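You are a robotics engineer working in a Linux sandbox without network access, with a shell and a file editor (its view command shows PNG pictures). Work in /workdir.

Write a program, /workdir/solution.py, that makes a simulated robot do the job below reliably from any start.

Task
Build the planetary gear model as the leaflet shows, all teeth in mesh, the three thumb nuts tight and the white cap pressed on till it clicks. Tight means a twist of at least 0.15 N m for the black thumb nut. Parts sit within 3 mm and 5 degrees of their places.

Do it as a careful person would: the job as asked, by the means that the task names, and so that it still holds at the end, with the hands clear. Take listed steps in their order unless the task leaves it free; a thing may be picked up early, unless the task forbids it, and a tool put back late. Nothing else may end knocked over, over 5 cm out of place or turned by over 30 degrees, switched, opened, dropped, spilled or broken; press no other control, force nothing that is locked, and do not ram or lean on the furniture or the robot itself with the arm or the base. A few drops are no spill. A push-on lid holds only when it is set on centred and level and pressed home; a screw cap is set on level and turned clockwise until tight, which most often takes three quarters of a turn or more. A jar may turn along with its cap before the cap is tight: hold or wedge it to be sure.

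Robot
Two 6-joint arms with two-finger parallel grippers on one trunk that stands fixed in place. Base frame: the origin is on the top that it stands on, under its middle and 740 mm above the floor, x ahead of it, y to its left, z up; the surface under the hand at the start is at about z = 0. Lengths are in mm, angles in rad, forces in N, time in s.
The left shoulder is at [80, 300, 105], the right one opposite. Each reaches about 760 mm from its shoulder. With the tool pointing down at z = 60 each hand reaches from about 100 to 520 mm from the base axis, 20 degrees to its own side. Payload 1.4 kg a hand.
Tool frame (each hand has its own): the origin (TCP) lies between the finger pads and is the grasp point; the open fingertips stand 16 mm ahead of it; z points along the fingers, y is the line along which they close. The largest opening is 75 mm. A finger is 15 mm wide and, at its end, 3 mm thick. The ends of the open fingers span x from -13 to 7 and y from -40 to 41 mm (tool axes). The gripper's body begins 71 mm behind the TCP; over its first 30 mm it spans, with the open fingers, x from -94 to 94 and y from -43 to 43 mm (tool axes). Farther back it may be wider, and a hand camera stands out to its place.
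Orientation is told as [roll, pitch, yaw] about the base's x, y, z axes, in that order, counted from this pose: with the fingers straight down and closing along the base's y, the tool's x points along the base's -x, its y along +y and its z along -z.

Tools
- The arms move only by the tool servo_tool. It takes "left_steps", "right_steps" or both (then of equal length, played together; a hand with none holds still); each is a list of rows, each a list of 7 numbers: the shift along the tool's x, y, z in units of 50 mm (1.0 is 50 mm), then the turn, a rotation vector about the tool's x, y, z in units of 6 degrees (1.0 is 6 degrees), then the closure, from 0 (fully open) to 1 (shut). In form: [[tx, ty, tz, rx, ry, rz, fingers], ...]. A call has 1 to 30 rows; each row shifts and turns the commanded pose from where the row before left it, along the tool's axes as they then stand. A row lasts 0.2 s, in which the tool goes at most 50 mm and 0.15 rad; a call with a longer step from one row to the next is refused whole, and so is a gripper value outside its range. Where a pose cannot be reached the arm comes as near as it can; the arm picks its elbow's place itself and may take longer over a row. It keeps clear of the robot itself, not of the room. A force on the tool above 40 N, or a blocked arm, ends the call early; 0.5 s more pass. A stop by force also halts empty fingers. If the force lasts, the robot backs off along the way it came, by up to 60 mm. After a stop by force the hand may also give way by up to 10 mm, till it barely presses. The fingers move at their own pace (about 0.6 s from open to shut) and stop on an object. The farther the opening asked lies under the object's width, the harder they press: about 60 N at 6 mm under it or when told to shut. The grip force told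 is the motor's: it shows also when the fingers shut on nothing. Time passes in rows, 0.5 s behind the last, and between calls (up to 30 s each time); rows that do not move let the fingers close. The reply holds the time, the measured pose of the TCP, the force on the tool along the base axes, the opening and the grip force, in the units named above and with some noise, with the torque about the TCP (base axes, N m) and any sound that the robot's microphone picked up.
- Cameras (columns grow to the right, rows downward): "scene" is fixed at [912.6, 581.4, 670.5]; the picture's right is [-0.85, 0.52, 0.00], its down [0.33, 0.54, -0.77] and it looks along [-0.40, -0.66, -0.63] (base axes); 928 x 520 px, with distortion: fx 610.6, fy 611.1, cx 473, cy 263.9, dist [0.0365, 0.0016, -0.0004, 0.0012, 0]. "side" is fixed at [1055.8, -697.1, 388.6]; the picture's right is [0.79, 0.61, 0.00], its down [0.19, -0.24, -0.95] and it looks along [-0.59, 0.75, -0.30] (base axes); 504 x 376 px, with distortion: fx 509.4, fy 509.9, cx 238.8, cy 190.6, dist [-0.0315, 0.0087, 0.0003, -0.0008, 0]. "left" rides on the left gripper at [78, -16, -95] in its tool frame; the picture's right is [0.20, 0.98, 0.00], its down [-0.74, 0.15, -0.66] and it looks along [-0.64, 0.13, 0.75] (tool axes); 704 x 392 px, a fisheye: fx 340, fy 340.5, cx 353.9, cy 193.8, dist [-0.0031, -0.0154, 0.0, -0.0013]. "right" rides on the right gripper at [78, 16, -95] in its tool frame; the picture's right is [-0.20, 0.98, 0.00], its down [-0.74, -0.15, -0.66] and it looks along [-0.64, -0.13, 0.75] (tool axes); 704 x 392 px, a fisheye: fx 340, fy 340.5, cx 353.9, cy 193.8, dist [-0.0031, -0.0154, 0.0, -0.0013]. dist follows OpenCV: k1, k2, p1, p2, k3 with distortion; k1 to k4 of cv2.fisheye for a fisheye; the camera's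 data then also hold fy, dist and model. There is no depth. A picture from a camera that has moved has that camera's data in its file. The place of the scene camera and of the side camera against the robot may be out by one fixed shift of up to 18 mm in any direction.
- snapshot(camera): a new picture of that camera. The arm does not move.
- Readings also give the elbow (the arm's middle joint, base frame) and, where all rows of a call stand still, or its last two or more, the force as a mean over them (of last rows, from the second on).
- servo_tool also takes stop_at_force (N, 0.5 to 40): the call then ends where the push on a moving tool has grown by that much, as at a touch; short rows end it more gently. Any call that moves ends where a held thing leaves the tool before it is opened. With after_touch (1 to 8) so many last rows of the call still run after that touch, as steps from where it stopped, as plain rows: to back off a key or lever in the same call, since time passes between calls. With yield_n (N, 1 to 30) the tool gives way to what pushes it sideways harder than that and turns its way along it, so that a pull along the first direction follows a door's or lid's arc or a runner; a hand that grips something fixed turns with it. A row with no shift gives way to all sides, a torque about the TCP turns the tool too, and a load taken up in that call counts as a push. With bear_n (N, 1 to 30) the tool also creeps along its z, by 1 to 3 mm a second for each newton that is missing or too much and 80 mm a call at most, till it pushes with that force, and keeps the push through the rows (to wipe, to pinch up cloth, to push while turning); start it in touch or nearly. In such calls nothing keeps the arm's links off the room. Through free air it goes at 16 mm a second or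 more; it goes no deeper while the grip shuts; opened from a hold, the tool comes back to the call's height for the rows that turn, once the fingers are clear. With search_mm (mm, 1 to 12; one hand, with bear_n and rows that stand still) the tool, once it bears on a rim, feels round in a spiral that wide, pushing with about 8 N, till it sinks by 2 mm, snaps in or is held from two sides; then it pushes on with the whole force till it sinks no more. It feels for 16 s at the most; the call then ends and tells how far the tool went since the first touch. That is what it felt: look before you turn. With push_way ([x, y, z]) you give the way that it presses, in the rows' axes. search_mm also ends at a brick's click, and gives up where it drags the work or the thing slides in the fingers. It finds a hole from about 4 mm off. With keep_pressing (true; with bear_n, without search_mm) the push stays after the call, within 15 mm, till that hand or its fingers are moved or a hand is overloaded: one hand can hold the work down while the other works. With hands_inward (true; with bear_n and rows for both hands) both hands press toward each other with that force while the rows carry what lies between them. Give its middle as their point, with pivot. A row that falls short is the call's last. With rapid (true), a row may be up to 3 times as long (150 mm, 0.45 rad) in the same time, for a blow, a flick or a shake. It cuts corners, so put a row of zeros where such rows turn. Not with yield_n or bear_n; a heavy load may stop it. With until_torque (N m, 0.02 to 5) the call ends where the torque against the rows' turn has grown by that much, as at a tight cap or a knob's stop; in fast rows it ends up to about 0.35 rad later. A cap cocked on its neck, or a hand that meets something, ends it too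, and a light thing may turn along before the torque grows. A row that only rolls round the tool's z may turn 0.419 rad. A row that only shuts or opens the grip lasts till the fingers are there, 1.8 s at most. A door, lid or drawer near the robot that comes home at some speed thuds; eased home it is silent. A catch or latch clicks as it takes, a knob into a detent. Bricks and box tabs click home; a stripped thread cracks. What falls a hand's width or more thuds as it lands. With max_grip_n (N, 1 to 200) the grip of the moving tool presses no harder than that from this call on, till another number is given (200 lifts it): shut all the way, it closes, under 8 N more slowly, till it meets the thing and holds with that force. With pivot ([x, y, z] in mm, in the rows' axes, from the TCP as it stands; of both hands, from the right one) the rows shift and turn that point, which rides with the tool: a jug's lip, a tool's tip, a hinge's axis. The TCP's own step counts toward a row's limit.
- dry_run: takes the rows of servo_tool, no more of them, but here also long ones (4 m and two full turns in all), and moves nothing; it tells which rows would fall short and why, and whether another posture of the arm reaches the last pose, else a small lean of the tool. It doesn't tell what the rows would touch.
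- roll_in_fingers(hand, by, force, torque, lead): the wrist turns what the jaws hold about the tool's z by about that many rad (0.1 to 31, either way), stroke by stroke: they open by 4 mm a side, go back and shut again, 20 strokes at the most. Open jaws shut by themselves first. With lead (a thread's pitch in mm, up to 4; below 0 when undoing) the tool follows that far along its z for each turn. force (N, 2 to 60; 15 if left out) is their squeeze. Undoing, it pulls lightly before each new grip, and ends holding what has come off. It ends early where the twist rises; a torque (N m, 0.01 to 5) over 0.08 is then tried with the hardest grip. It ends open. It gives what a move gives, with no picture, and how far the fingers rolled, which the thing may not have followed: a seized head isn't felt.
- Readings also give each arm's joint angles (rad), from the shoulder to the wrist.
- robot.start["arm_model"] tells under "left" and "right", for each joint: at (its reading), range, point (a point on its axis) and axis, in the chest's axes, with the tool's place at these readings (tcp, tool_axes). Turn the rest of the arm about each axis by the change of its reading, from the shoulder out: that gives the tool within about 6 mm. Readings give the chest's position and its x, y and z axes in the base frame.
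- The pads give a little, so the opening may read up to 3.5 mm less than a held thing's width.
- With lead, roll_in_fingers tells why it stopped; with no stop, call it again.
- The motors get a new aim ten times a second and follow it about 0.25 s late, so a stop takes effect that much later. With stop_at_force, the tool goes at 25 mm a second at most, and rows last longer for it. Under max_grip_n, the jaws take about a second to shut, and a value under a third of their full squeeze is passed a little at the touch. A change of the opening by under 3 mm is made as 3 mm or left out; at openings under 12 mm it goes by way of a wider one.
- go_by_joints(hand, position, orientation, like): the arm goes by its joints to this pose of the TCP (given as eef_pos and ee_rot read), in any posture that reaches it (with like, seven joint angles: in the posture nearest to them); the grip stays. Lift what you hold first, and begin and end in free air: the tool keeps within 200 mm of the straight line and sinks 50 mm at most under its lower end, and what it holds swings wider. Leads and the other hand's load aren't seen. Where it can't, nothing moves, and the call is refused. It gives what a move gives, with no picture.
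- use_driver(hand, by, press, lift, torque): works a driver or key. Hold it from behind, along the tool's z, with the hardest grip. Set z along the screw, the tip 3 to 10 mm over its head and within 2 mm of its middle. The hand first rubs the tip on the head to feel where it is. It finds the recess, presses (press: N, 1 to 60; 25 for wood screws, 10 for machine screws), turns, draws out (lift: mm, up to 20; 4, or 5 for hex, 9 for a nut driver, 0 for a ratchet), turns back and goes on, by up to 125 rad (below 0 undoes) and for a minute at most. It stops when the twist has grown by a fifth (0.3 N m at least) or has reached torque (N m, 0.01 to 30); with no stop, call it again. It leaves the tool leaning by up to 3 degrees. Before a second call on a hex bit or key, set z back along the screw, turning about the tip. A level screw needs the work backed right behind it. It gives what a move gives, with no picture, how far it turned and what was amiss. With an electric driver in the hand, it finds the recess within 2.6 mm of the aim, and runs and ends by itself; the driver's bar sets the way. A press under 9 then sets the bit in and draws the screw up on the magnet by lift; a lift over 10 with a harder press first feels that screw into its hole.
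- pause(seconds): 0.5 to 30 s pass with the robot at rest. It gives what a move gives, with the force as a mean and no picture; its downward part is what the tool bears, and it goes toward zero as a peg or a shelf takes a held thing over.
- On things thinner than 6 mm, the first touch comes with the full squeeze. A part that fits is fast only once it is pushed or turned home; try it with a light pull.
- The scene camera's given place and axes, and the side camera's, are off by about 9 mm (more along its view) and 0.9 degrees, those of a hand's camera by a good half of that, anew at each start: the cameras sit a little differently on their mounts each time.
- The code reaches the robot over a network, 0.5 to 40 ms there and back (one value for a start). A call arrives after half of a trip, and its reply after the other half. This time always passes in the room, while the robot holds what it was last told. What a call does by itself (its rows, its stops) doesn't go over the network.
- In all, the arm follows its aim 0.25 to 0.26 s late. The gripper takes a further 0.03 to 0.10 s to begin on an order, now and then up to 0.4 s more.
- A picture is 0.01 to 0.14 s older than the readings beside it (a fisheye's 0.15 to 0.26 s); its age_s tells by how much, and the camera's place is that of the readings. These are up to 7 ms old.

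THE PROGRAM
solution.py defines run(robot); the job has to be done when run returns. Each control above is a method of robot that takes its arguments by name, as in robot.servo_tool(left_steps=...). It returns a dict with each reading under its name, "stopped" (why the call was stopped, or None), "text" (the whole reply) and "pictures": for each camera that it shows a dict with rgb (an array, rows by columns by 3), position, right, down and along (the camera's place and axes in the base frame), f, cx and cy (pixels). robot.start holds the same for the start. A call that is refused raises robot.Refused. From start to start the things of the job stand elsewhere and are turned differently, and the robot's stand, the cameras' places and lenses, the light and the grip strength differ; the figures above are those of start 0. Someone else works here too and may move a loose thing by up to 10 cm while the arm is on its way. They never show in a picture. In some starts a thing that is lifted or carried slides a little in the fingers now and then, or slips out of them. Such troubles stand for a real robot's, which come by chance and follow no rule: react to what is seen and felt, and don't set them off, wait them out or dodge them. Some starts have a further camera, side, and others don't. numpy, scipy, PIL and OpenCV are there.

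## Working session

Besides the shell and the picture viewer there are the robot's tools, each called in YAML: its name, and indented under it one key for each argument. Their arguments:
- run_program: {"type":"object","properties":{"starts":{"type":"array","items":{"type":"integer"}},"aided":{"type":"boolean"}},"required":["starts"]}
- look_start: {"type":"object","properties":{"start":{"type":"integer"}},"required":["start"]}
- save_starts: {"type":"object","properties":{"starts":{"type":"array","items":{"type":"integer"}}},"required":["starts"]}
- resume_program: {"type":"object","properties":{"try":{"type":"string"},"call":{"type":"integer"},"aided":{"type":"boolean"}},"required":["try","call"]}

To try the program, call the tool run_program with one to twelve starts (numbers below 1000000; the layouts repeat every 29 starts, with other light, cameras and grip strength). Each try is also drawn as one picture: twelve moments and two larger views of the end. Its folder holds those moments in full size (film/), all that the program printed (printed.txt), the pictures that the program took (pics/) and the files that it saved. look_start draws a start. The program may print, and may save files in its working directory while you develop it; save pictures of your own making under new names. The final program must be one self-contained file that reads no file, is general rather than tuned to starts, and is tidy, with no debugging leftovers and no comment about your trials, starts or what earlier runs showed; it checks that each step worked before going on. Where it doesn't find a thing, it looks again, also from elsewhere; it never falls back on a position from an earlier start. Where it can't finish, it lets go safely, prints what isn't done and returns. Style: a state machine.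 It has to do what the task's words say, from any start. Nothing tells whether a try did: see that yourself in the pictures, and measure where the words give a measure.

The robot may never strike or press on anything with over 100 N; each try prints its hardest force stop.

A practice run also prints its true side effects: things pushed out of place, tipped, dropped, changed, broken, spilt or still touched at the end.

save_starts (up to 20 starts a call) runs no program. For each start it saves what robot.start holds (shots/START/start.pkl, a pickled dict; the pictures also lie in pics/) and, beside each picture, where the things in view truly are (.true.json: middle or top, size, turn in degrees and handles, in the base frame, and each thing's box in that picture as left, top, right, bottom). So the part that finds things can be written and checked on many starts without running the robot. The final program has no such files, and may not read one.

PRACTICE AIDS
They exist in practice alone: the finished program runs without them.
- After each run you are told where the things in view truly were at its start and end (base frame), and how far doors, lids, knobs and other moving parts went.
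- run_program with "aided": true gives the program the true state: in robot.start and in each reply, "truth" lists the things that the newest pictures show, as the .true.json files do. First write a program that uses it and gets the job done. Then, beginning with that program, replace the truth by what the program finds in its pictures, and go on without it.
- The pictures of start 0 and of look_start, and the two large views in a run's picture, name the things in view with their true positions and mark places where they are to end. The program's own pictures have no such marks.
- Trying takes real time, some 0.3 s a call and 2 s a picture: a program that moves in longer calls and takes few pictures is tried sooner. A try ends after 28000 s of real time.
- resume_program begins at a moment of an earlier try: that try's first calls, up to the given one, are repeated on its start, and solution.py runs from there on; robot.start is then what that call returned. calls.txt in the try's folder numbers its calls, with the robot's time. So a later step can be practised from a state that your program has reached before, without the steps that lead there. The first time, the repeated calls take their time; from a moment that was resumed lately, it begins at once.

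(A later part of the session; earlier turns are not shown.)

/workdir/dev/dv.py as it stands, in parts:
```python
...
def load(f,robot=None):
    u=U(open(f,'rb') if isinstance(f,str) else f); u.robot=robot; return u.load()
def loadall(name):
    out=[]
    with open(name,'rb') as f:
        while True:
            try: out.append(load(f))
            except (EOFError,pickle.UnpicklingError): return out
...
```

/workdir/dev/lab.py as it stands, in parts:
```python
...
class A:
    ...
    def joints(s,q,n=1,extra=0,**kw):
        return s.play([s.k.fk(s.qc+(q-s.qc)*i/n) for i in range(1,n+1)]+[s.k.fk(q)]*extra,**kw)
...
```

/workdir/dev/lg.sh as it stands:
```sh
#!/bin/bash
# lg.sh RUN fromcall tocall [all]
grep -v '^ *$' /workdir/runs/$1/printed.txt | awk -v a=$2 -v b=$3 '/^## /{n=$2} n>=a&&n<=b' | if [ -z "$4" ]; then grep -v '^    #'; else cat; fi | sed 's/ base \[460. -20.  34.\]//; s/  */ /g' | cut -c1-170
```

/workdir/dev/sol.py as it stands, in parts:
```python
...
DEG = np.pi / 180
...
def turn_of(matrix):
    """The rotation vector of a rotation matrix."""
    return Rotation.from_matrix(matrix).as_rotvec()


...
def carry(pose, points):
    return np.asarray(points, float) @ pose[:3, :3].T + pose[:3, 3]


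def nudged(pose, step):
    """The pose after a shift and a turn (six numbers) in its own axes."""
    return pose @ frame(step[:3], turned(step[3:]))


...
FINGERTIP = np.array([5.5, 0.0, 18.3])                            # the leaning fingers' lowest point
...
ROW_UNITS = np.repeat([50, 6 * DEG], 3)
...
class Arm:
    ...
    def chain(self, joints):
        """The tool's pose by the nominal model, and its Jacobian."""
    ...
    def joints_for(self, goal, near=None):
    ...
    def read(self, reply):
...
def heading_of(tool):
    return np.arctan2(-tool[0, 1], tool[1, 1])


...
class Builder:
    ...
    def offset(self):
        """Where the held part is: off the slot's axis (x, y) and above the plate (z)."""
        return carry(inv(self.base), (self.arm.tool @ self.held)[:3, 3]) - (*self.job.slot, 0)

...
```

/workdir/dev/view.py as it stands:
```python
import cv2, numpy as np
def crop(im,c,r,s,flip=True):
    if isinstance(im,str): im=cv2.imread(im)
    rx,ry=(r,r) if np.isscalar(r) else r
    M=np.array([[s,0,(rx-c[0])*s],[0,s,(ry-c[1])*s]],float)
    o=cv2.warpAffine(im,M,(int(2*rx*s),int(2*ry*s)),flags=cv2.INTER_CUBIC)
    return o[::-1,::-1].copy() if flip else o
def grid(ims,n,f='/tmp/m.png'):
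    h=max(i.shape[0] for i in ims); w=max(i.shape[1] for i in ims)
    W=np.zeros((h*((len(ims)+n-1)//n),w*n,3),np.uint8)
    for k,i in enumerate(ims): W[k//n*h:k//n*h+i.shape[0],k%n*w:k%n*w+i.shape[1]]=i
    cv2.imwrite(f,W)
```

View /workdir/runs/022_start17/film.png

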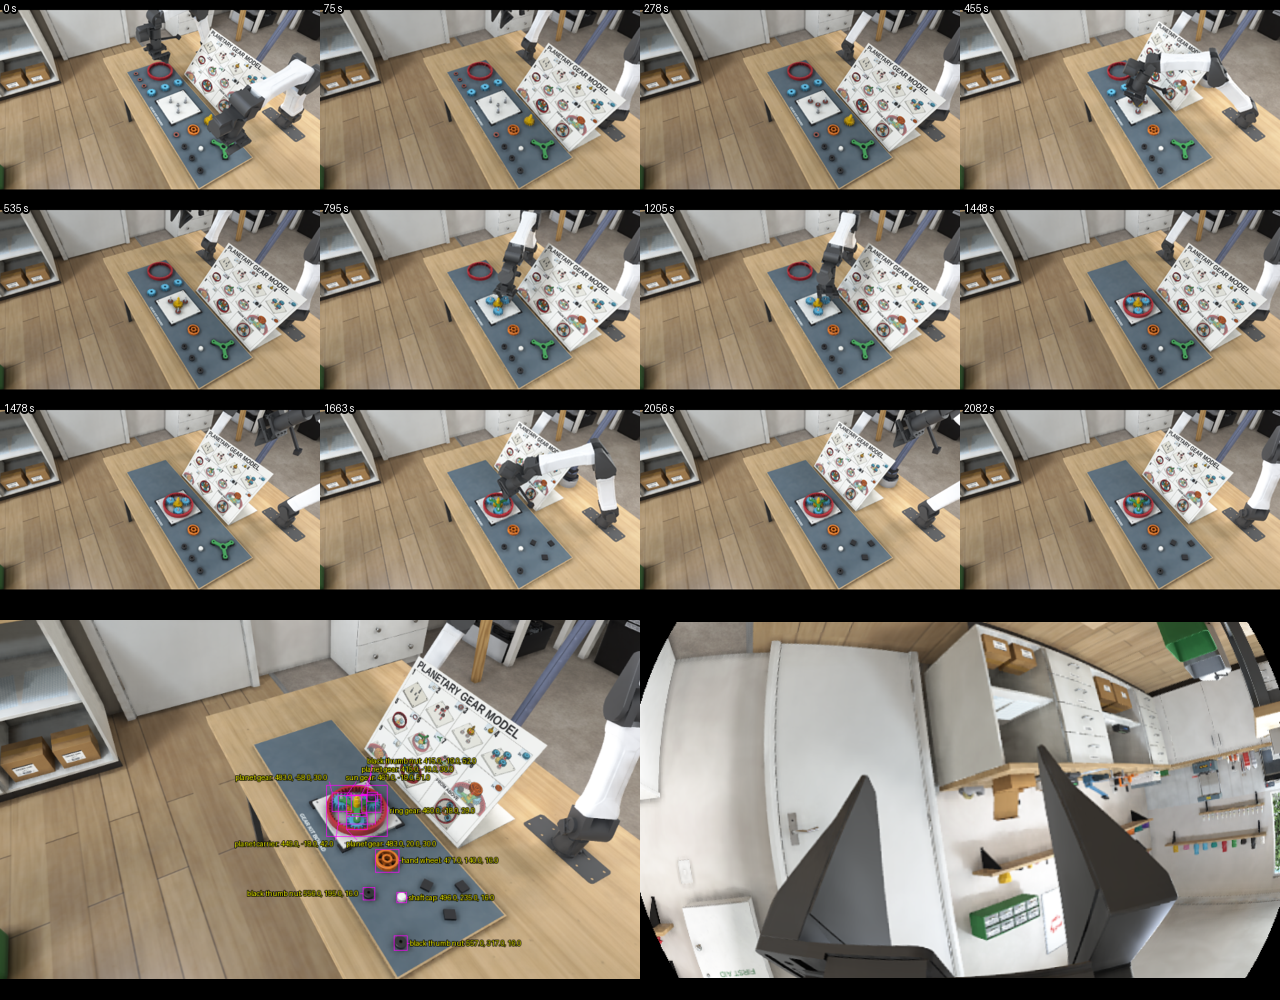

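```bash
cd /workdir; grep -E '^\s+\[[0-9]+\]' runs/022_start*/printed.txt | sed 's/^[^ ]* *\[[0-9]*\] //' | sed 's/[0-9.]\+/N/g' | cut -c1-230 | sort | uniq -c | sort -rn | head -20; dev/lg.sh 022_start17 1570 1593 all | head -50 | cut -c1-200
```

```text
     28 stopped in row N (left hand): the torque grew by the amount asked; the commanded pose is now the measured one
      8 stopped in row N (right hand): the arm was blocked (hand on something outside); the commanded pose is now the measured one
      3 stopped in row N (left hand): the held thing left the tool; the commanded pose is now the measured one
      3 heard: snap
      2 stopped in row N (right hand): the arm was blocked; the commanded pose is now the measured one
      1 stopped in row N (right hand): the force on the tool passed its limit at N N (the readings are from after the stop); the commanded pose is now the measured one
      1 stopped in row N (left hand): the arm was blocked; the commanded pose is now the measured one
      1 heard: thud
## 1576 tighten_nut thumb nut [-45. 0.] t=1821 real=4860
 settle True 3 [ 0.37 0.14 -0.9 ] [0.21 0.47 0.53] q2 1.60
 [1583] stopped in row 3 (left hand): the torque grew by the amount asked; the commanded pose is now the measured one
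 twist True 3.4 M [-0.02 -0.07 -0.04] F [0.6 1.4 0.4] 22.4 55.8
 settle True 3 [ 0.69 -0.3 1.01] [ 1.41 -1. -2.71] q2 1.58
 [1592] stopped in row 4 (left hand): the torque grew by the amount asked; the commanded pose is now the measured one
 twist True 3.6 M [ 0.23 -0.04 -0.33] F [-1.2 2.6 0.1] 22.4 56.3
```

```bash
cd /workdir/dev; cat > sync.py <<'E'
"""sync.py RUN side a b [every]: dead-reckoned command against the measured pose"""
from dv import *
run=glob.glob('/workdir/runs/'+sys.argv[1])[0]; side=sys.argv[2]; a,b=int(sys.argv[3]),int(sys.argv[4]); ev=int(sys.argv[5]) if len(sys.argv)>5 else 1
n0,name,B=load(sorted(glob.glob(run+'/ck/*'))[0]); arm=B.arms[side=='left']; cmd=arm.command.copy(); k=0
for n,name,kw,e in loadall(run+'/log.pkl'):
    if side+'_steps' not in kw: continue
    for r in kw[side+'_steps']: cmd=nudged(cmd,np.array(r[:6])*ROW_UNITS)
    arm.read(e); T=arm.chain(arm.joints)[0]
    d=np.r_[cmd[:3,3]-T[:3,3],turn_of(cmd[:3,:3]@T[:3,:3].T)/DEG]
    if a<=n<=b:
        k+=1
        if k%ev==0 or e['stopped']: print(n,len(kw[side+'_steps']),'R' if kw.get('rapid') else ' ',d.round(1),arm.joints,arm.force,arm.opening,(e['stopped'] or '')[:30])
    if e['stopped']: cmd=T
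E
python sync.py 022_start17 left 1440 1570 6 | cut -c1-150; python sync.py 022_start17 left 1570 1606 | cut -c1-150
```

```text
1451 2   [-0.1 -1.4  2.6 -0.4 -0.1 -0.1] [0.75 0.76 1.03 1.06 1.86 0.7 ] [ 1.6 -3.   0.5] 12.9 
1465 5   [ 4.  -3.6 11.9 -0.4 -1.9 -0.5] [ 0.09  0.75  1.12  0.92  1.59 -0.01] [ 3.3 -0.5 -0.9] 45.6 
1473 6   [ 1.3  1.2  3.7 -0.  -0.5  0.1] [0.09 0.76 1.14 0.87 1.57 0.01] [-3.5  0.7  0.2] 22.7 
1483 2 R [ 0.2 -2.1  3.9 -0.6 -0.4  0.2] [ 0.72  0.65  1.1   1.    1.53 -0.04] [ 0.1 -0.1 -0.9] 22.7 
1491 2 R [ 1.2 -0.3  3.8 -0.4 -0.4  0.1] [ 0.72  0.65  1.1   1.    1.53 -0.04] [-3.6  3.  -3.5] 22.7 
1499 2   [ 1.  -0.7  3.6 -0.4 -0.4 -0. ] [ 0.72  0.68  1.1   1.01  1.53 -0.05] [-3.5  3.1 -2.4] 22.7 
1509 9 R [-0.4  1.8 -0.5  0.5 -0.1  0.8] [0.83 0.48 1.47 0.68 1.97 0.64] [-1.3  2.8 -0.8] 33.9 
1515 9 R [ 1.2  1.   4.8 -0.1 -0.4 -1.4] [ 0.65  0.49  1.48  0.67  1.18 -0.64] [-3.1  1.6 -0.1] 23.0 
1521 9 R [ 1.3  0.7  4.5 -0.2 -0.5 -1.3] [ 0.65  0.49  1.48  0.67  1.18 -0.64] [-2.4 -0.8 -0.4] 23.2 
1527 9 R [ 1.5  0.1  5.  -0.1 -0.4 -1.2] [ 0.65  0.49  1.49  0.66  1.18 -0.65] [-2.3  0.3  0.5] 23.0 
1533 9 R [ 1.5  0.9  4.8 -0.2 -0.3 -1.1] [ 0.65  0.49  1.49  0.67  1.18 -0.65] [-4.9  1.3 -0.6] 23.2 
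1539 9 R [ 1.6  0.7  4.6 -0.1 -0.3 -1.2] [ 0.65  0.48  1.49  0.66  1.18 -0.65] [-4.8  1.3  0.6] 23.2 
1545 9 R [ 1.5  1.2  4.5 -0.2 -0.1 -1.2] [ 0.65  0.49  1.49  0.66  1.19 -0.64] [-5.2  1.3 -0.3] 23.5 
1551 9 R [ 1.4  0.8  4.6 -0.1 -0.3 -1.2] [ 0.64  0.48  1.5   0.65  1.18 -0.65] [-5.5  2.5 -0.2] 23.0 
1557 9 R [ 1.7  0.7  4.5 -0.1 -0.2 -1.1] [ 0.65  0.48  1.5   0.65  1.18 -0.65] [-6.2  1.5 -0.5] 23.0 
1563 9 R [ 1.9  0.5  4.7 -0.2 -0.2 -1.3] [ 0.65  0.48  1.5   0.65  1.19 -0.64] [-2.3  2.  -0.5] 23.0 
1569 9 R [ 1.9  1.3 -0.5  0.6  0.1  0.7] [0.83 0.46 1.54 0.63 1.97 0.64] [-3.2  4.7 -2.2] 34.2 
1570 9 R [ 1.8  0.8  4.7 -0.3 -0.5 -1.3] [ 0.64  0.48  1.51  0.65  1.18 -0.65] [-2.8  1.   0.5] 23.0 
1571 9 R [-1.8  2.2  0.4  0.7  0.1  0.8] [0.83 0.48 1.52 0.63 1.97 0.63] [-2.   3.8 -1.3] 33.9 
1572 9 R [ 1.6  0.8  4.6 -0.3 -0.3 -1.2] [ 0.65  0.49  1.49  0.65  1.19 -0.64] [-4.6  0.8 -0.4] 23.2 
1573 9 R [-0.5  2.2 -0.5  0.7  0.3  0.8] [0.83 0.47 1.53 0.63 1.97 0.64] [-1.   2.6 -0.7] 34.2 
1574 9 R [ 0.5  6.2  4.5  0.7  0.2 -1.1] [ 0.65  0.49  1.51  0.63  1.18 -0.64] [-5.9  0.7 -0.7] 23.0 
1575 9 R [ 0.3  0.8 -0.5  0.4  0.1  0.9] [0.83 0.47 1.53 0.63 1.97 0.64] [-1.7  3.7 -1.6] 34.2 
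1576 9 R [ 0.9  4.7  3.8  0.2 -0.  -1.6] [ 0.65  0.49  1.5   0.64  1.19 -0.64] [-2.  -1.5 -0.1] 23.0 
1577 2   [ 0.9  3.8  4.3 -0.2  0.5 -0.5] [ 0.65  0.49  1.5   0.64  1.19 -0.66] [-2.4 -0.2 -1.9] 34.2 
1578 18   [ 0.9 -0.5 -6.   0.7  1.   0.5] [0.81 0.41 1.6  0.53 1.86 0.41] [-3.5  4.7 -1.3] 34.2 
1579 2 R [ 1.2 -1.6 11.1 -1.1 -1.   0.1] [0.81 0.44 1.6  0.53 1.86 0.4 ] [ 0.   0.9 -2.6] 34.2 
1580 2 R [ 1.  -0.7 -0.6  0.   0.   0. ] [0.81 0.42 1.6  0.53 1.86 0.4 ] [-0.3  1.3  0.6] 34.2 
1581 2 R [ 1.2 -1.2  4.9 -0.5 -0.5 -0.1] [0.81 0.43 1.6  0.53 1.86 0.41] [ 2.8 -2.3  1.6] 34.2 
1582 2   [ 1.4 -0.3  5.1 -0.3 -0.5  0. ] [0.81 0.43 1.6  0.53 1.85 0.41] [ 1.8 -2.6  0.9] 22.4 
1583 16   [  5.3   4.6  -1.6   1.2   0.7 -47.4] [0.8  0.41 1.63 0.49 1.82 0.34] [0.6 1.4 0.4] 22.4 stopped in row 3 (left hand): 
1584 2   [ 1.1 -1.1  3.9 -0.3 -0.4 -0.1] [0.8  0.41 1.63 0.49 1.82 0.35] [-0.6  1.6 -0.2] 22.4 
1585 2   [ 1.2 -1.   4.  -0.4 -0.4 -0. ] [0.8  0.41 1.63 0.49 1.82 0.35] [-2.5  2.  -0.7] 22.4 
1586 2   [ 1.1 -1.   3.9 -0.2 -0.4 -0.2] [0.8  0.41 1.63 0.49 1.82 0.35] [-1.3  1.4 -2. ] 34.2 
1587 3   [-2.6  0.7 -3.   1.   0.4 -0.5] [0.8  0.43 1.58 0.54 1.85 0.42] [-2.   1.6 -1.6] 34.2 
1588 2 R [ 4.4 -2.9  8.7 -0.5 -1.7 -1.3] [0.8  0.44 1.58 0.57 1.85 0.46] [ 1.7 -1.9  0.2] 34.2 
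1589 2 R [ 1.2 -1.2  4.2 -0.4 -0.5 -0.2] [0.8  0.44 1.58 0.56 1.86 0.46] [-0.6  1.8 -1.8] 34.2 
1590 2 R [ 1.4 -1.3  4.1 -0.4 -0.5 -0.2] [0.8  0.44 1.58 0.57 1.86 0.47] [-0.9  1.5 -1.8] 34.2 
1591 2   [ 1.4 -0.1  4.   0.  -0.6 -0.2] [0.8  0.44 1.58 0.56 1.85 0.47] [-1.7  2.2  0.9] 22.7 
1592 16   [  6.5   5.6  -1.6   0.9   0.5 -47.1] [0.79 0.43 1.6  0.53 1.82 0.41] [-1.2  2.6  0.1] 22.4 stopped in row 4 (left hand): 
1593 2   [ 0.8 -1.3  3.9 -0.4 -0.4 -0.2] [0.79 0.43 1.6  0.53 1.82 0.41] [-2.4  3.6  0. ] 22.4 
1594 2   [ 1.  -1.2  4.  -0.4 -0.4 -0.1] [0.79 0.43 1.6  0.53 1.82 0.41] [-0.1  1.8  0.5] 22.4 
1595 2   [ 1.3 -0.2  4.   0.4 -0.7 -1.4] [0.79 0.43 1.6  0.53 1.82 0.44] [-1.7  3.1 -1.2] 33.6 
1596 7   [ 0.2 -0.9  8.8 -0.1 -1.1 -1.7] [0.79 0.42 1.52 0.63 1.82 0.47] [-0.3  0.8 -0.7] 33.6 
1599 19   [17.2 -9.4 -0.  -0.1 -0.8 -3.2] [-0.04  0.64  1.13  0.97  1.6   0.02] [6.5 0.1 3.7] 75.0 
1602 7   [17.6 -7.9  7.1 -0.2 -1.6 -2.9] [-0.04  0.64  1.3   0.81  1.6   0.02] [ 7.9 -0.6  1.7] 45.9 
1605 7   [20.  -6.7  8.5 -0.1 -1.7 -2.8] [-0.04  0.64  1.34  0.78  1.59  0.02] [-1.2 -1.6 -2.5] 45.9 
1606 2 R [14.3 -1.2  8.6  0.1 -1.5 -0.9] [-0.04  0.64  1.37  0.76  1.59  0.01] [ 9.7 -0.3  1.8] 45.9 
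```

```bash
cd /workdir/dev; cat > reg.py <<'E'
from dv import *
for r,side in (('022_start16','left'),('022_start17','left'),('022_start20','left'),('022_start22','right')):
    run='/workdir/runs/'+r
    n0,name,B=load(sorted(glob.glob(run+'/ck/*'))[0]); arm=B.arms[side=='left']; cmd=arm.command.copy(); X=[];Y=[];Q=[]
    for n,name,kw,e in loadall(run+'/log.pkl'):
        if side+'_steps' not in kw: continue
        if e['stopped']: break
        for row in kw[side+'_steps']: cmd=nudged(cmd,np.array(row[:6])*ROW_UNITS)
        arm.read(e)
        try: q=arm.joints_for(cmd,arm.joints)
        except Trouble: continue
        J=arm.chain(arm.joints)[1]
        if arm.joints[1]<0: continue
        X.append(q-arm.joints); Y.append(-J.T@np.r_[arm.force/1000,arm.moment]); Q.append(n)
    X=np.array(X);Y=np.array(Y); print(r,len(X))
    for j in range(6):
        A=np.c_[X[:,j],np.ones(len(X))]; c=np.linalg.lstsq(A,Y[:,j],rcond=None)[0]; res=Y[:,j]-A@c
        print('  j',j,'K %.1f b %.2f  res %.3f = %.1f mrad (median %.1f); sd x %.1f mrad'%(c[0],c[1],res.std(),res.std()/c[0]*1000,np.median(abs(res))/c[0]*1000,X[:,j].std()*1000))
E
python reg.py | cut -c1-150; grep -rn "go_by_joints" /workdir/runs/*/calls.txt | head -5 | cut -c1-200
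```

```text
022_start16 178
  j 0 K 79.6 b 0.01  res 0.285 = 3.6 mrad (median 2.4); sd x 2.2 mrad
  j 1 K 50.5 b -0.26  res 1.108 = 22.0 mrad (median 10.3); sd x 15.3 mrad
  j 2 K 70.5 b 0.27  res 1.084 = 15.4 mrad (median 8.2); sd x 13.2 mrad
  j 3 K -16.0 b -0.15  res 0.914 = -57.3 mrad (median -25.8); sd x 12.8 mrad
  j 4 K -3.9 b 0.04  res 0.112 = -29.0 mrad (median -19.1); sd x 8.6 mrad
  j 5 K 8.8 b -0.03  res 0.072 = 8.2 mrad (median 4.3); sd x 13.3 mrad
022_start17 262
  j 0 K 67.4 b -0.04  res 0.344 = 5.1 mrad (median 3.5); sd x 2.9 mrad
  j 1 K 38.0 b -0.09  res 1.119 = 29.4 mrad (median 12.8); sd x 14.8 mrad
  j 2 K 71.7 b 0.13  res 1.144 = 16.0 mrad (median 9.6); sd x 12.5 mrad
  j 3 K -27.8 b -0.09  res 0.949 = -34.1 mrad (median -17.8); sd x 11.9 mrad
  j 4 K -7.8 b 0.04  res 0.109 = -14.0 mrad (median -9.8); sd x 7.8 mrad
  j 5 K 9.9 b -0.01  res 0.083 = 8.4 mrad (median 3.5); sd x 11.2 mrad
022_start20 221
  j 0 K 97.6 b -0.00  res 0.288 = 2.9 mrad (median 2.1); sd x 3.0 mrad
  j 1 K 48.5 b -0.30  res 0.942 = 19.4 mrad (median 10.4); sd x 14.3 mrad
  j 2 K 84.7 b -0.04  res 0.800 = 9.4 mrad (median 4.9); sd x 10.8 mrad
  j 3 K -24.9 b -0.23  res 0.753 = -30.2 mrad (median -13.0); sd x 9.1 mrad
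  j 4 K -7.0 b 0.03  res 0.112 = -15.9 mrad (median -10.1); sd x 7.9 mrad
  j 5 K 10.3 b -0.01  res 0.062 = 6.0 mrad (median 3.2); sd x 11.1 mrad
022_start22 189
  j 0 K 34.4 b -0.03  res 0.259 = 7.5 mrad (median 5.5); sd x 1.9 mrad
  j 1 K 65.5 b 0.27  res 1.137 = 17.4 mrad (median 9.5); sd x 26.6 mrad
  j 2 K 80.2 b 0.46  res 1.035 = 12.9 mrad (median 7.6); sd x 16.9 mrad
  j 3 K 1.8 b 0.17  res 0.917 = 498.4 mrad (median 285.9); sd x 10.6 mrad
  j 4 K 5.0 b 0.01  res 0.101 = 20.3 mrad (median 14.0); sd x 3.8 mrad
  j 5 K 8.6 b -0.01  res 0.052 = 6.1 mrad (median 3.3); sd x 4.3 mrad
/workdir/runs/017_start2/calls.txt:173:173 255.6 s go_by_joints
```

```bash
cd /workdir; grep -n -B3 -A6 -i "go_by\|joints" runs/017_start2/printed.txt | tail -20 | cut -c1-200; cd dev; python - <<'E' 2>&1 | cut -c1-600 | head -20
from dv import *
import pickle
try:
    for n,name,kw,e in loadall('/workdir/runs/017_start2/log.pkl'):
        if name=='go_by_joints': print(n,kw); print(e['text'])
except Exception as x: print(x)
E
cd ..; dev/lg.sh 022_start16 314 556 | cut -c1-135 | head -110
```

```text
169 {'hand': 'left', 'position': [559.9999977904195, 419.9999994708786, 89.99999756231813], 'orientation': [-1.7899431936641008e-12, -0.4886921907448869, 0.24434609527950935]}
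time_s: 255.6
left_eef_pos: [557.7, 417.4, 96.6]
left_ee_rot: [0.009, -0.499, 0.253]
left_force: [-9.9, -3.7, -2.6]
left_moment: [0.04, -0.04, 0.08]
left_gripper_width: 74.9
left_gripper_force: 0.0
left_joint angles: [-0.227, 0.667, 0.0, 1.08, 0.895, 1.592, 0.024]
left_elbow: [239.1, 340.8, 312.0]
right_eef_pos: [398.7, -292.3, 126.2]
right_ee_rot: [0.021, 0.03, -0.007]
right_force: [-0.4, 0.0, 0.6]
right_moment: [-0.02, 0.0, 0.02]
right_gripper_width: 74.9
right_gripper_force: 0.1
right_joint angles: [0.01, 0.466, 0.0, 1.25, 1.456, 1.55, 0.017]
right_elbow: [199.0, -297.9, 340.9]
chest position: [0.1, -0.1, 104.9]
chest axes: [[1.0, 0.0, 0.0], [0.0, 1.0, 0.0], [0.0, 0.0, 1.0]]
## 314 let_go sun gear [0 0] t=405 real=761
 => 318 released TRUE [0. 0.] z 2.6 yaw 80.0 tilt 0 base [461. -20. 34.]
## 318 choose_job sun gear [0 0] t=410 real=767
## 318 change_arms planet gear [ 22.5 -38.97] t=410 real=767
 settle True 0 [ 0.19 2.67 -0.61] [-0.01 0.24 0.29] q2 1.89
 settle True 1 [ 2. -0.22 -0.28] [ 0.59 -0.01 0.08] q2 1.84
## 348 find_part planet gear [ 22.5 -38.97] t=466 real=831
## 351 take_part planet gear [ 22.5 -38.97] t=469 real=835
 settle True 2 [ 0.87 -0.03 -0.79] [ 0.64 -0.74 -0.42] q2 1.82
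## 361 carry_part planet gear [ 22.5 -38.97] t=480 real=849
 => 364 off [-1.82 -7.09 40.01] tip [2.1 1.8] yaw -0.7 F [ 3.9 1.9 -0.4] w 49.2 TRUE [-1.5 -7.03] z 37.6 yaw 160.0 tilt 3 base [461. -2
## 364 line_up planet gear [ 22.5 -38.97] t=485 real=857
 settle False 1 [5.17 2.26 2.47] [ 1.35 -1.35 -7.25] q2 1.03
 => 367 off [-5.91 0.6 37.61] tip [1.45 1.36] yaw 7.1 F [4.9 2.4 0.4] w 49.2 TRUE [-5.5 0.97] z 35.6 yaw 156.0 tilt 2 base [461. -20. 3
 settle True 3 [-0.31 1.06 -4.68] [ 0.73 -0.94 -1.19] q2 1.06
## 370 pass_gate planet gear [ 22.5 -38.97] t=491 real=867
 => 375 off [-0.08 -3.52 23.92] tip [2.63 1.81] yaw 1.0 F [2.4 0.4 0. ] w 49.2 TRUE [-0.5 -3.03] z 21.6 yaw 150.0 tilt 3 base [461. -20
## 375 line_up planet gear [ 22.5 -38.97] t=495 real=876
 settle True 4 [-0.45 -0.1 -6.18] [ 0.73 -1.04 -0.7 ] q2 1.14
 => 381 off [ 0.9 0.51 25.16] tip [0.34 0.39] yaw 0.7 F [ 0.1 -0.3 0.2] w 49.2 TRUE [0.5 0.97] z 24.6 yaw 150.0 tilt 0 base [461. -20. 
## 381 pass_gate planet gear [ 22.5 -38.97] t=500 real=885
 => 386 off [-0.91 -0.48 10.33] tip [1.99 1.3 ] yaw 0.8 F [3.5 0.9 0.5] w 49.2 TRUE [-1.5 -0.03] z 8.6 yaw 150.0 tilt 2 base [461. -20.
## 386 line_up planet gear [ 22.5 -38.97] t=505 real=906
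 settle True 9 [-0.2 0.23 -6.15] [ 0.57 -0.83 0.93] q2 1.20
 => 397 off [ 0.4 1.4 15.83] tip [0.16 0.18] yaw -0.8 F [ 1.7 1.4 -0.7] w 49.2 TRUE [-0.5 0.97] z 15.6 yaw 148.0 tilt 0 base [461. -20.
 settle True 1 [-0.14 -0.34 -6.04] [ 0.82 -0.6 0.67] q2 1.20
 => 400 off [ 1.09 0.36 15.77] tip [-0.08 0.55] yaw -0.7 F [ 1.6 0.4 -0.8] w 49.2 TRUE [ 0.5 -0.03] z 15.6 yaw 148.0 tilt 0 base [461. 
## 400 pass_gate planet gear [ 22.5 -38.97] t=517 real=948
 => 405 off [ 0.13 -1.04 10.29] tip [0.73 1.15] yaw -0.8 F [ 0.4 0.8 -0.3] w 49.2 TRUE [-0.5 -1.03] z 9.6 yaw 148.0 tilt 1 base [461. -
 => 410 off [ 0.04 -1.06 10.02] tip [0.63 1.06] yaw -0.7 F [0.6 0.9 0.7] w 49.2 TRUE [-0.5 -1.03] z 9.6 yaw 148.0 tilt 1 base [461. -20
## 410 line_up planet gear [ 22.5 -38.97] t=528 real=1003
 settle True 5 [-0.33 0.01 -3.64] [ 0.87 -0.82 -0.59] q2 1.20
 => 417 off [ 0.91 -0.13 13.01] tip [0.39 0.77] yaw 0.6 F [3.5 0.5 0.2] w 49.2 TRUE [ 0.5 -0.03] z 12.6 yaw 147.0 tilt 1 base [461. -20
## 417 pass_gate planet gear [ 22.5 -38.97] t=534 real=1020
 => 422 off [ 0.07 -1.09 10.2 ] tip [0.89 1.01] yaw 0.5 F [0.5 0.8 0.2] w 49.2 TRUE [-0.5 -1.03] z 9.6 yaw 147.0 tilt 1 base [461. -20.
 => 427 off [-0. -0.98 9.83] tip [0.8 0.92] yaw 0.7 F [-1. 0.3 0.7] w 49.2 TRUE [-0.5 -1.03] z 8.6 yaw 147.0 tilt 1 base [461. -20. 34.
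## 427 line_up planet gear [ 22.5 -38.97] t=545 real=1074
 settle True 1 [-0.01 -0.18 -3.92] [ 0.65 -0.62 0.54] q2 1.20
 => 430 off [ 0.62 0.48 13.4 ] tip [0.25 0.5 ] yaw 1.6 F [0.1 1. 0.2] w 49.2 TRUE [0.5 0.97] z 12.6 yaw 149.0 tilt 0 base [461. -20. 34
## 430 pass_gate planet gear [ 22.5 -38.97] t=547 real=1083
 => 435 off [ 0.26 -0.79 9.87] tip [0.73 0.96] yaw 1.6 F [0.1 0.8 0.6] w 49.2 TRUE [-0.5 -1.03] z 8.6 yaw 148.0 tilt 1 base [461. -20. 
 => 440 off [ 0.17 -0.91 9.69] tip [0.8 0.96] yaw 1.7 F [3.4 1.4 1.8] w 49.2 TRUE [-0.5 -1.03] z 8.6 yaw 148.0 tilt 1 base [461. -20. 3
## 440 line_up planet gear [ 22.5 -38.97] t=558 real=1134
 settle True 5 [ 0.08 0.14 -6.3 ] [ 1.11 -1.14 -1.07] q2 1.20
 => 447 off [ 0.74 0.26 15.91] tip [0.48 0.75] yaw -1.3 F [-1.3 -0.4 -1.3] w 49.2 TRUE [0.5 0.97] z 15.6 yaw 145.0 tilt 0 base [461. -2
## 447 pass_gate planet gear [ 22.5 -38.97] t=564 real=1150
 => 452 off [ 0.08 -1.16 10.19] tip [1.14 1.13] yaw -1.3 F [1.9 1.4 0.9] w 49.2 TRUE [-0.5 -1.03] z 9.6 yaw 145.0 tilt 1 base [461. -20
 => 457 off [ 0.1 -1.12 10.01] tip [1.13 1.05] yaw -1.3 F [2.8 0.8 0.8] w 49.2 TRUE [-0.5 -1.03] z 8.6 yaw 145.0 tilt 1 base [461. -20.
## 457 line_up planet gear [ 22.5 -38.97] t=575 real=1203
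 settle True 7 [-0.31 -0.3 -7.27] [ 0.93 -0.96 -0.98] q2 1.21
 => 466 off [ 1.08 -0.44 16.68] tip [0.14 0.66] yaw 1.0 F [ 3.3 1.3 -0.9] w 49.2 TRUE [ 0.5 -0.03] z 16.6 yaw 145.0 tilt 0 base [461. -
## 466 pass_gate planet gear [ 22.5 -38.97] t=583 real=1220
 => 471 off [ 0.18 -1.04 10.41] tip [0.85 0.97] yaw 1.1 F [-0.6 0.2 -0.1] w 49.2 TRUE [-0.5 -1.03] z 9.6 yaw 145.0 tilt 1 base [461. -2
 => 476 off [-0.01 -1.07 10.09] tip [0.86 0.92] yaw 1.1 F [2.6 0.2 1.8] w 49.2 TRUE [-0.5 -1.03] z 9.6 yaw 145.0 tilt 1 base [461. -20.
## 476 line_up planet gear [ 22.5 -38.97] t=594 real=1275
 settle True 3 [-0.29 0.02 -3.55] [ 0.15 -0.6 -0.62] q2 1.23
 => 481 off [ 0.48 1.08 12.9 ] tip [ 0.24 -0.04] yaw 0.7 F [4.7 2.9 2.2] w 49.2 TRUE [0.5 0.97] z 12.6 yaw 145.0 tilt 0 base [461. -20.
## 481 pass_gate planet gear [ 22.5 -38.97] t=598 real=1290
 => 486 off [ 0.17 0.57 12.37] tip [0.3 0.09] yaw 0.6 F [ 2.5 1.1 -0.4] w 49.2 TRUE [-0.5 0.97] z 11.6 yaw 145.0 tilt 0 base [461. -20.
 => 491 off [-0.45 -0.82 10.17] tip [0.36 0.25] yaw 0.6 F [2.5 0.4 0.7] w 49.2 TRUE [-0.5 -0.03] z 9.6 yaw 145.0 tilt 0 base [461. -20.
## 491 line_up planet gear [ 22.5 -38.97] t=609 real=1350
 settle True 3 [-0.17 0.11 -3.99] [-0.17 -0.45 -0.9 ] q2 1.24
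 => 496 off [-0.53 0.8 13.38] tip [ 0.15 -0.32] yaw 0.9 F [ 3.6 1.5 -0.3] w 49.2 TRUE [-1.5 0.97] z 12.6 yaw 146.0 tilt 1 base [461. -2
## 496 pass_gate planet gear [ 22.5 -38.97] t=613 real=1369
 => 501 off [-0.57 0.07 12.04] tip [ 0.19 -0.06] yaw 0.9 F [ 0.8 -0.2 -0.4] w 49.2 TRUE [-0.5 0.97] z 11.6 yaw 146.0 tilt 0 base [461. 
 => 506 off [-0.44 -1.15 10.02] tip [0.02 0.06] yaw 1.1 F [ 0. -0.7 -0.7] w 49.2 TRUE [-0.5 -0.03] z 9.6 yaw 146.0 tilt 0 base [461. -2
## 506 line_up planet gear [ 22.5 -38.97] t=624 real=1415
 settle True 1 [-0.26 0.33 -5. ] [-0.09 0.28 0.02] q2 1.25
 => 509 off [ 1.62 0.02 14.54] tip [-0.81 -0.3 ] yaw -0.1 F [4.4 1.4 1.7] w 49.2 TRUE [1.5 0.97] z 13.6 yaw 146.0 tilt 1 base [461. -20
## 509 pass_gate planet gear [ 22.5 -38.97] t=626 real=1423
 => 514 off [-0.28 -0.95 10.6 ] tip [-0.35 -0.16] yaw -0.0 F [2.4 0.7 0.9] w 49.2 TRUE [-0.5 -0.03] z 9.6 yaw 146.0 tilt 1 base [461. -
 => 519 off [-0.17 -1.01 10.51] tip [-0.55 -0.32] yaw 0.1 F [ 0.1 -0.5 0.4] w 49.2 TRUE [-0.5 -0.03] z 9.6 yaw 146.0 tilt 1 base [461. 
pass_gate: the planet gear does not go on
## 519 recover planet gear [ 22.5 -38.97] t=638 real=1473
## 521 carry_part planet gear [ 22.5 -38.97] t=640 real=1481
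 => 524 off [-3.86 0.44 46.3 ] tip [0.88 0.69] yaw 0.1 F [4.2 1.1 0.7] w 49.2 TRUE [-4.5 0.97] z 45.6 yaw 162.0 tilt 1 base [461. -20. 
## 524 line_up planet gear [ 22.5 -38.97] t=643 real=1488
 settle True 4 [ 0.57 0.15 -5.71] [-0.18 0.44 1.22] q2 0.96
## 528 pass_gate planet gear [ 22.5 -38.97] t=647 real=1493
 => 533 off [-1.73 -3.55 25.66] tip [1.1 0.69] yaw -1.2 F [4.2 1.7 1.8] w 49.2 TRUE [-2.5 -3.03] z 24.6 yaw 169.0 tilt 1 base [461. -20
## 533 line_up planet gear [ 22.5 -38.97] t=652 real=1499
 settle True 2 [ 0.24 0.3 -4.57] [ 0.53 -0.48 -0.09] q2 0.99
 => 537 off [-0.02 0.78 23.58] tip [-0.05 0.31] yaw 0.1 F [5.3 2.2 2.2] w 49.2 TRUE [-0.5 0.97] z 22.6 yaw 170.0 tilt 0 base [461. -20.
## 537 pass_gate planet gear [ 22.5 -38.97] t=655 real=1503
 => 542 off [-0.65 0.15 12.17] tip [0.85 0.84] yaw 0.1 F [-1.3 -0.2 -1.2] w 49.2 TRUE [-1.5 -0.03] z 11.6 yaw 170.0 tilt 1 base [461. -
## 542 line_up planet gear [ 22.5 -38.97] t=660 real=1522
 settle True 2 [ 0.22 0.06 -3.89] [ 0.89 -0.7 -1.17] q2 1.00
 => 546 off [ 0.05 0.33 13.58] tip [0.25 0.61] yaw 1.4 F [ 0.6 1.1 -1.1] w 49.2 TRUE [-0.5 -0.03] z 12.6 yaw 172.0 tilt 1 base [461. -1
## 546 pass_gate planet gear [ 22.5 -38.97] t=663 real=1529
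 => 551 off [0.04 0.12 3.33] tip [0.95 1.23] yaw 1.4 F [-1.9 -1.1 -0.9] w 49.2 TRUE [-0.5 -0.03] z 2.6 yaw 172.0 tilt 1 base [461. -19.
## 551 line_up planet gear [ 22.5 -38.97] t=668 real=1543
## 551 push_home planet gear [ 22.5 -38.97] t=668 real=1543
 => 556 off [0.06 0.1 3.07] tip [-0.19 0.45] yaw 1.0 F [3.3 2. 1.3] w 49.2 TRUE [-0.5 -0.03] z 2.6 yaw 171.0 tilt 0 base [461. -19. 34.
## 556 let_go planet gear [ 22.5 -38.97] t=674 real=1565
 => 560 released TRUE [-0.5 -0.03] z 2.6 yaw 171.0 tilt 0 base [461. -19. 34.]
```

```bash
cd /workdir/dev; cat > ckp.py <<'E'
from dv import *
run=glob.glob('/workdir/runs/'+sys.argv[1])[0]; a,b=int(sys.argv[2]),int(sys.argv[3])
for f in sorted(glob.glob(run+'/ck/*')):
    n=int(os.path.basename(f)[:4])
    if a<=n<=b and (len(sys.argv)<5 or sys.argv[4] in f):
        n,name,B=load(f); T=inv(B.base)@B.arm.tool
        print(n,name,'heading %.1f lean %.1f'%(heading_of(T)/DEG,np.arccos(-T[2,2])/DEG),'tip',carry(T,FINGERTIP)-(*B.job.slot,0),'off',B.offset() if B.held is not None else '',B.arm.joints)
E
python ckp.py 022_start16 370 556 line_up | cut -c1-170; python ov.py 022_start16 447 452 542 551 -z 2 -b 180,40,520,340 -n 2 -r
```

```text
375 line_up heading 78.9 lean 21.5 tip [-0.99 -6.75 27.68] off [-0.08 -3.52 23.92] [ 0.48  0.72  1.06  1.07  1.25 -0.82]
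386 line_up heading 78.7 lean 22.1 tip [-1.86 -3.7  14.04] off [-0.91 -0.48 10.33] [ 0.48  0.71  1.15  0.99  1.25 -0.81]
410 line_up heading 77.0 lean 22.5 tip [-1.1  -4.25 13.67] off [ 0.04 -1.06 10.02] [ 0.48  0.68  1.2   0.93  1.27 -0.78]
427 line_up heading 76.3 lean 22.5 tip [-1.16 -4.12 13.48] off [-0.   -0.98  9.83] [ 0.48  0.68  1.2   0.93  1.26 -0.77]
440 line_up heading 77.3 lean 22.7 tip [-0.9  -4.   13.31] off [ 0.17 -0.91  9.69] [ 0.48  0.68  1.19  0.94  1.26 -0.79]
457 line_up heading 74.1 lean 22.4 tip [-1.15 -4.13 13.66] off [ 0.1  -1.12 10.01] [ 0.49  0.67  1.2   0.92  1.27 -0.73]
476 line_up heading 74.1 lean 22.7 tip [-1.2  -4.02 13.69] off [-0.01 -1.07 10.09] [ 0.49  0.67  1.21  0.91  1.27 -0.73]
491 line_up heading 73.6 lean 23.3 tip [-1.73 -3.83 13.7 ] off [-0.45 -0.82 10.17] [ 0.48  0.65  1.24  0.88  1.27 -0.72]
506 line_up heading 74.4 lean 23.7 tip [-1.6  -3.94 13.4 ] off [-0.44 -1.15 10.02] [ 0.48  0.65  1.25  0.88  1.26 -0.73]
524 line_up heading 90.0 lean 22.9 tip [-4.19 -2.74 49.77] off [-3.86  0.44 46.3 ] [ 0.48  0.73  0.95  1.2   1.2  -1.02]
533 line_up heading 97.5 lean 23.0 tip [-1.67 -6.84 29.19] off [-1.73 -3.55 25.66] [ 0.47  0.77  0.97  1.21  1.18 -1.17]
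542 line_up heading 99.0 lean 22.9 tip [-0.56 -3.07 15.67] off [-0.65  0.15 12.17] [ 0.47  0.78  1.    1.17  1.18 -1.19]
551 line_up heading 100.1 lean 22.5 tip [ 0.19 -3.18  6.89] off [0.04 0.12 3.33] [ 0.48  0.8   1.    1.16  1.18 -1.21]
```

View /tmp/m.png

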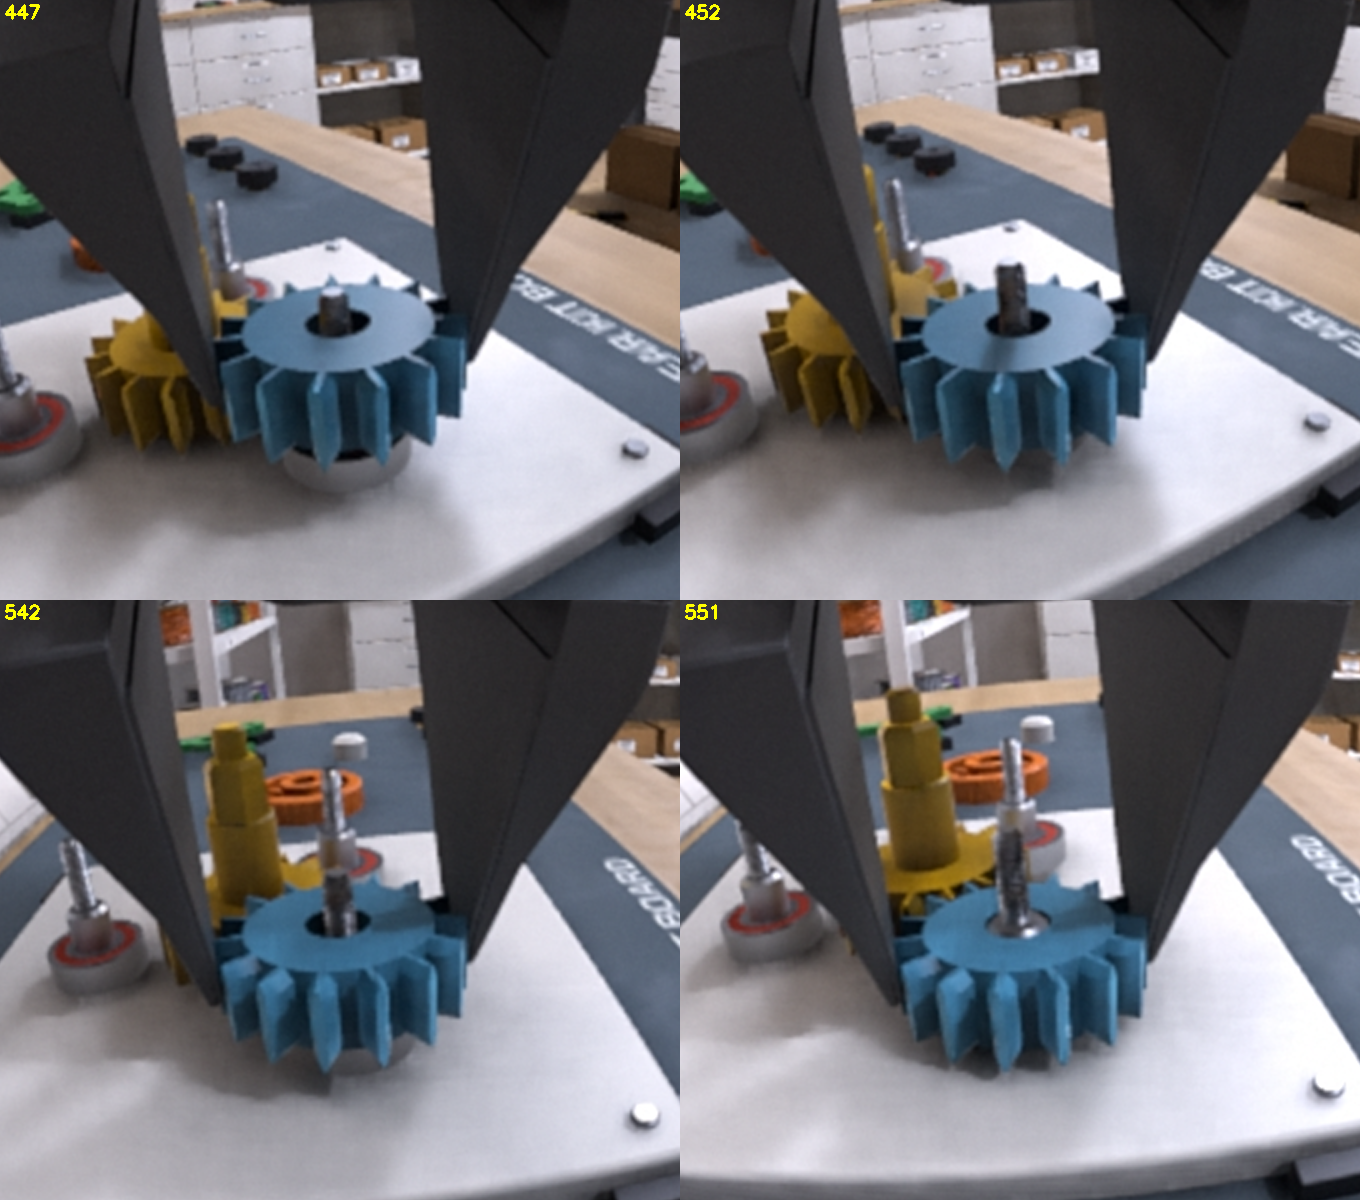

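```bash
cd /workdir/dev; cat > jobs.py <<'E'
"""jobs.py RUNPREFIX part : per job: calls, heading, lean, number of passes"""
from dv import *
import re
for run in sorted(glob.glob('/workdir/runs/'+sys.argv[1]+'*')):
    out=[];cur=None
    for f in sorted(glob.glob(run+'/ck/*')):
        nm=os.path.basename(f)[5:-4]
        if nm not in('pass_gate','push_home','let_go','recover'): continue
        n,name,B=load(f)
        if sys.argv[2] not in B.job.part.name: continue
        T=inv(B.base)@B.arm.tool; h=heading_of(T)/DEG; key=tuple(B.job.slot.round())
        if key!=cur: cur=key; out.append('\n  %s @%d:'%(np.array(key),n)); last=None
        if last is None or abs(h-last)>10: out.append('[h%.0f l%.0f]'%(h,np.arccos(-T[2,2])/DEG)); last=h
        out.append({'pass_gate':'g%.0f'%B.offset()[2] if B.held is not None else 'g','push_home':'P%.0f'%B.offset()[2] if B.held is not None else 'P','let_go':'OK','recover':'REC'}[nm])
    print(run[-7:],' '.join(out))
E
python jobs.py 022 planet | cut -c1-330
```

```text
start16 
  [ 22. -39.] @370: [h79 l23] g44 g25 g16 g13 g13 g16 g17 g13 g13 g15 REC [h98 l24] g45 g24 g14 P3 OK 
  [23. 39.] @582: [h26 l24] g44 g24 P9 OK 
  [-45.   0.] @653: [h36 l20] g44 g24 P9 OK
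start17 
  [ 22. -39.] @444: [h-23 l31] g45 g23 g12 P4 OK 
  [23. 39.] @520: [h25 l27] g45 g23 P6 OK 
  [-45.   0.] @578: [h34 l19] g44 g23 g24 g15 g16 [h46 l19] g17 g14 g12 g15 g17 g17 g15 g17 g16 REC [h34 l19] g44 g23 g25 [h52 l17] g23 g16 g14 g13 g13 g13 g16 g13 g13 REC [h34 l21] g45 g24 P9 OK
start18 
  [ 22. -39.] @416: [h-19 l29] g44 g24 P7 REC [h-36 l30] P1 OK 
  [23. 39.] @533: [h27 l23] g38 P5 OK 
  [-45.   0.] @575: [h41 l20] g45 g22 g22 g25 P3 OK
start19 
  [ 22. -39.] @413: [h-25 l30] g38 g14 P3 OK 
  [23. 39.] @496: [h31 l25] g38 g24 g16 P3 OK 
  [-45.   0.] @636: [h28 l19] g43 g22 P5 OK
start20 
  [ 22. -39.] @433: [h-21 l42] g46 g24 g25 g22 g17 g16 P5 OK 
  [23. 39.] @593: [h39 l29] g46 g26 P6 OK 
  [-45.   0.] @649: [h33 l19] g46 g23 g23 [h45 l19] g23 g22 g24 g16 P9 REC [h29 l19] P3 OK
start21 
  [ 22. -39.] @378: [h-21 l34] g46 g23 P9 REC [h-33 l35] P3 OK 
  [23. 39.] @584: [h27 l24] g14 P3 OK 
  [-45.   0.] @680: [h33 l15] g44 g13 P4 OK
start22 
  [ 22. -39.] @400: [h79 l29] g43 g27 P9 OK 
  [23. 39.] @445: [h30 l25] g44 g24 P9 OK 
  [-45.   0.] @501: [h36 l19] g45 g23 P7 REC P3 OK
start23 
  [ 22. -39.] @422: [h-23 l28] g46 g15 P3 OK 
  [23. 39.] @507: [h32 l24] g45 g10 P4 OK 
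  [-45.   0.] @574: [h28 l19] g45 g25 g13 P3 REC P3 OK
```

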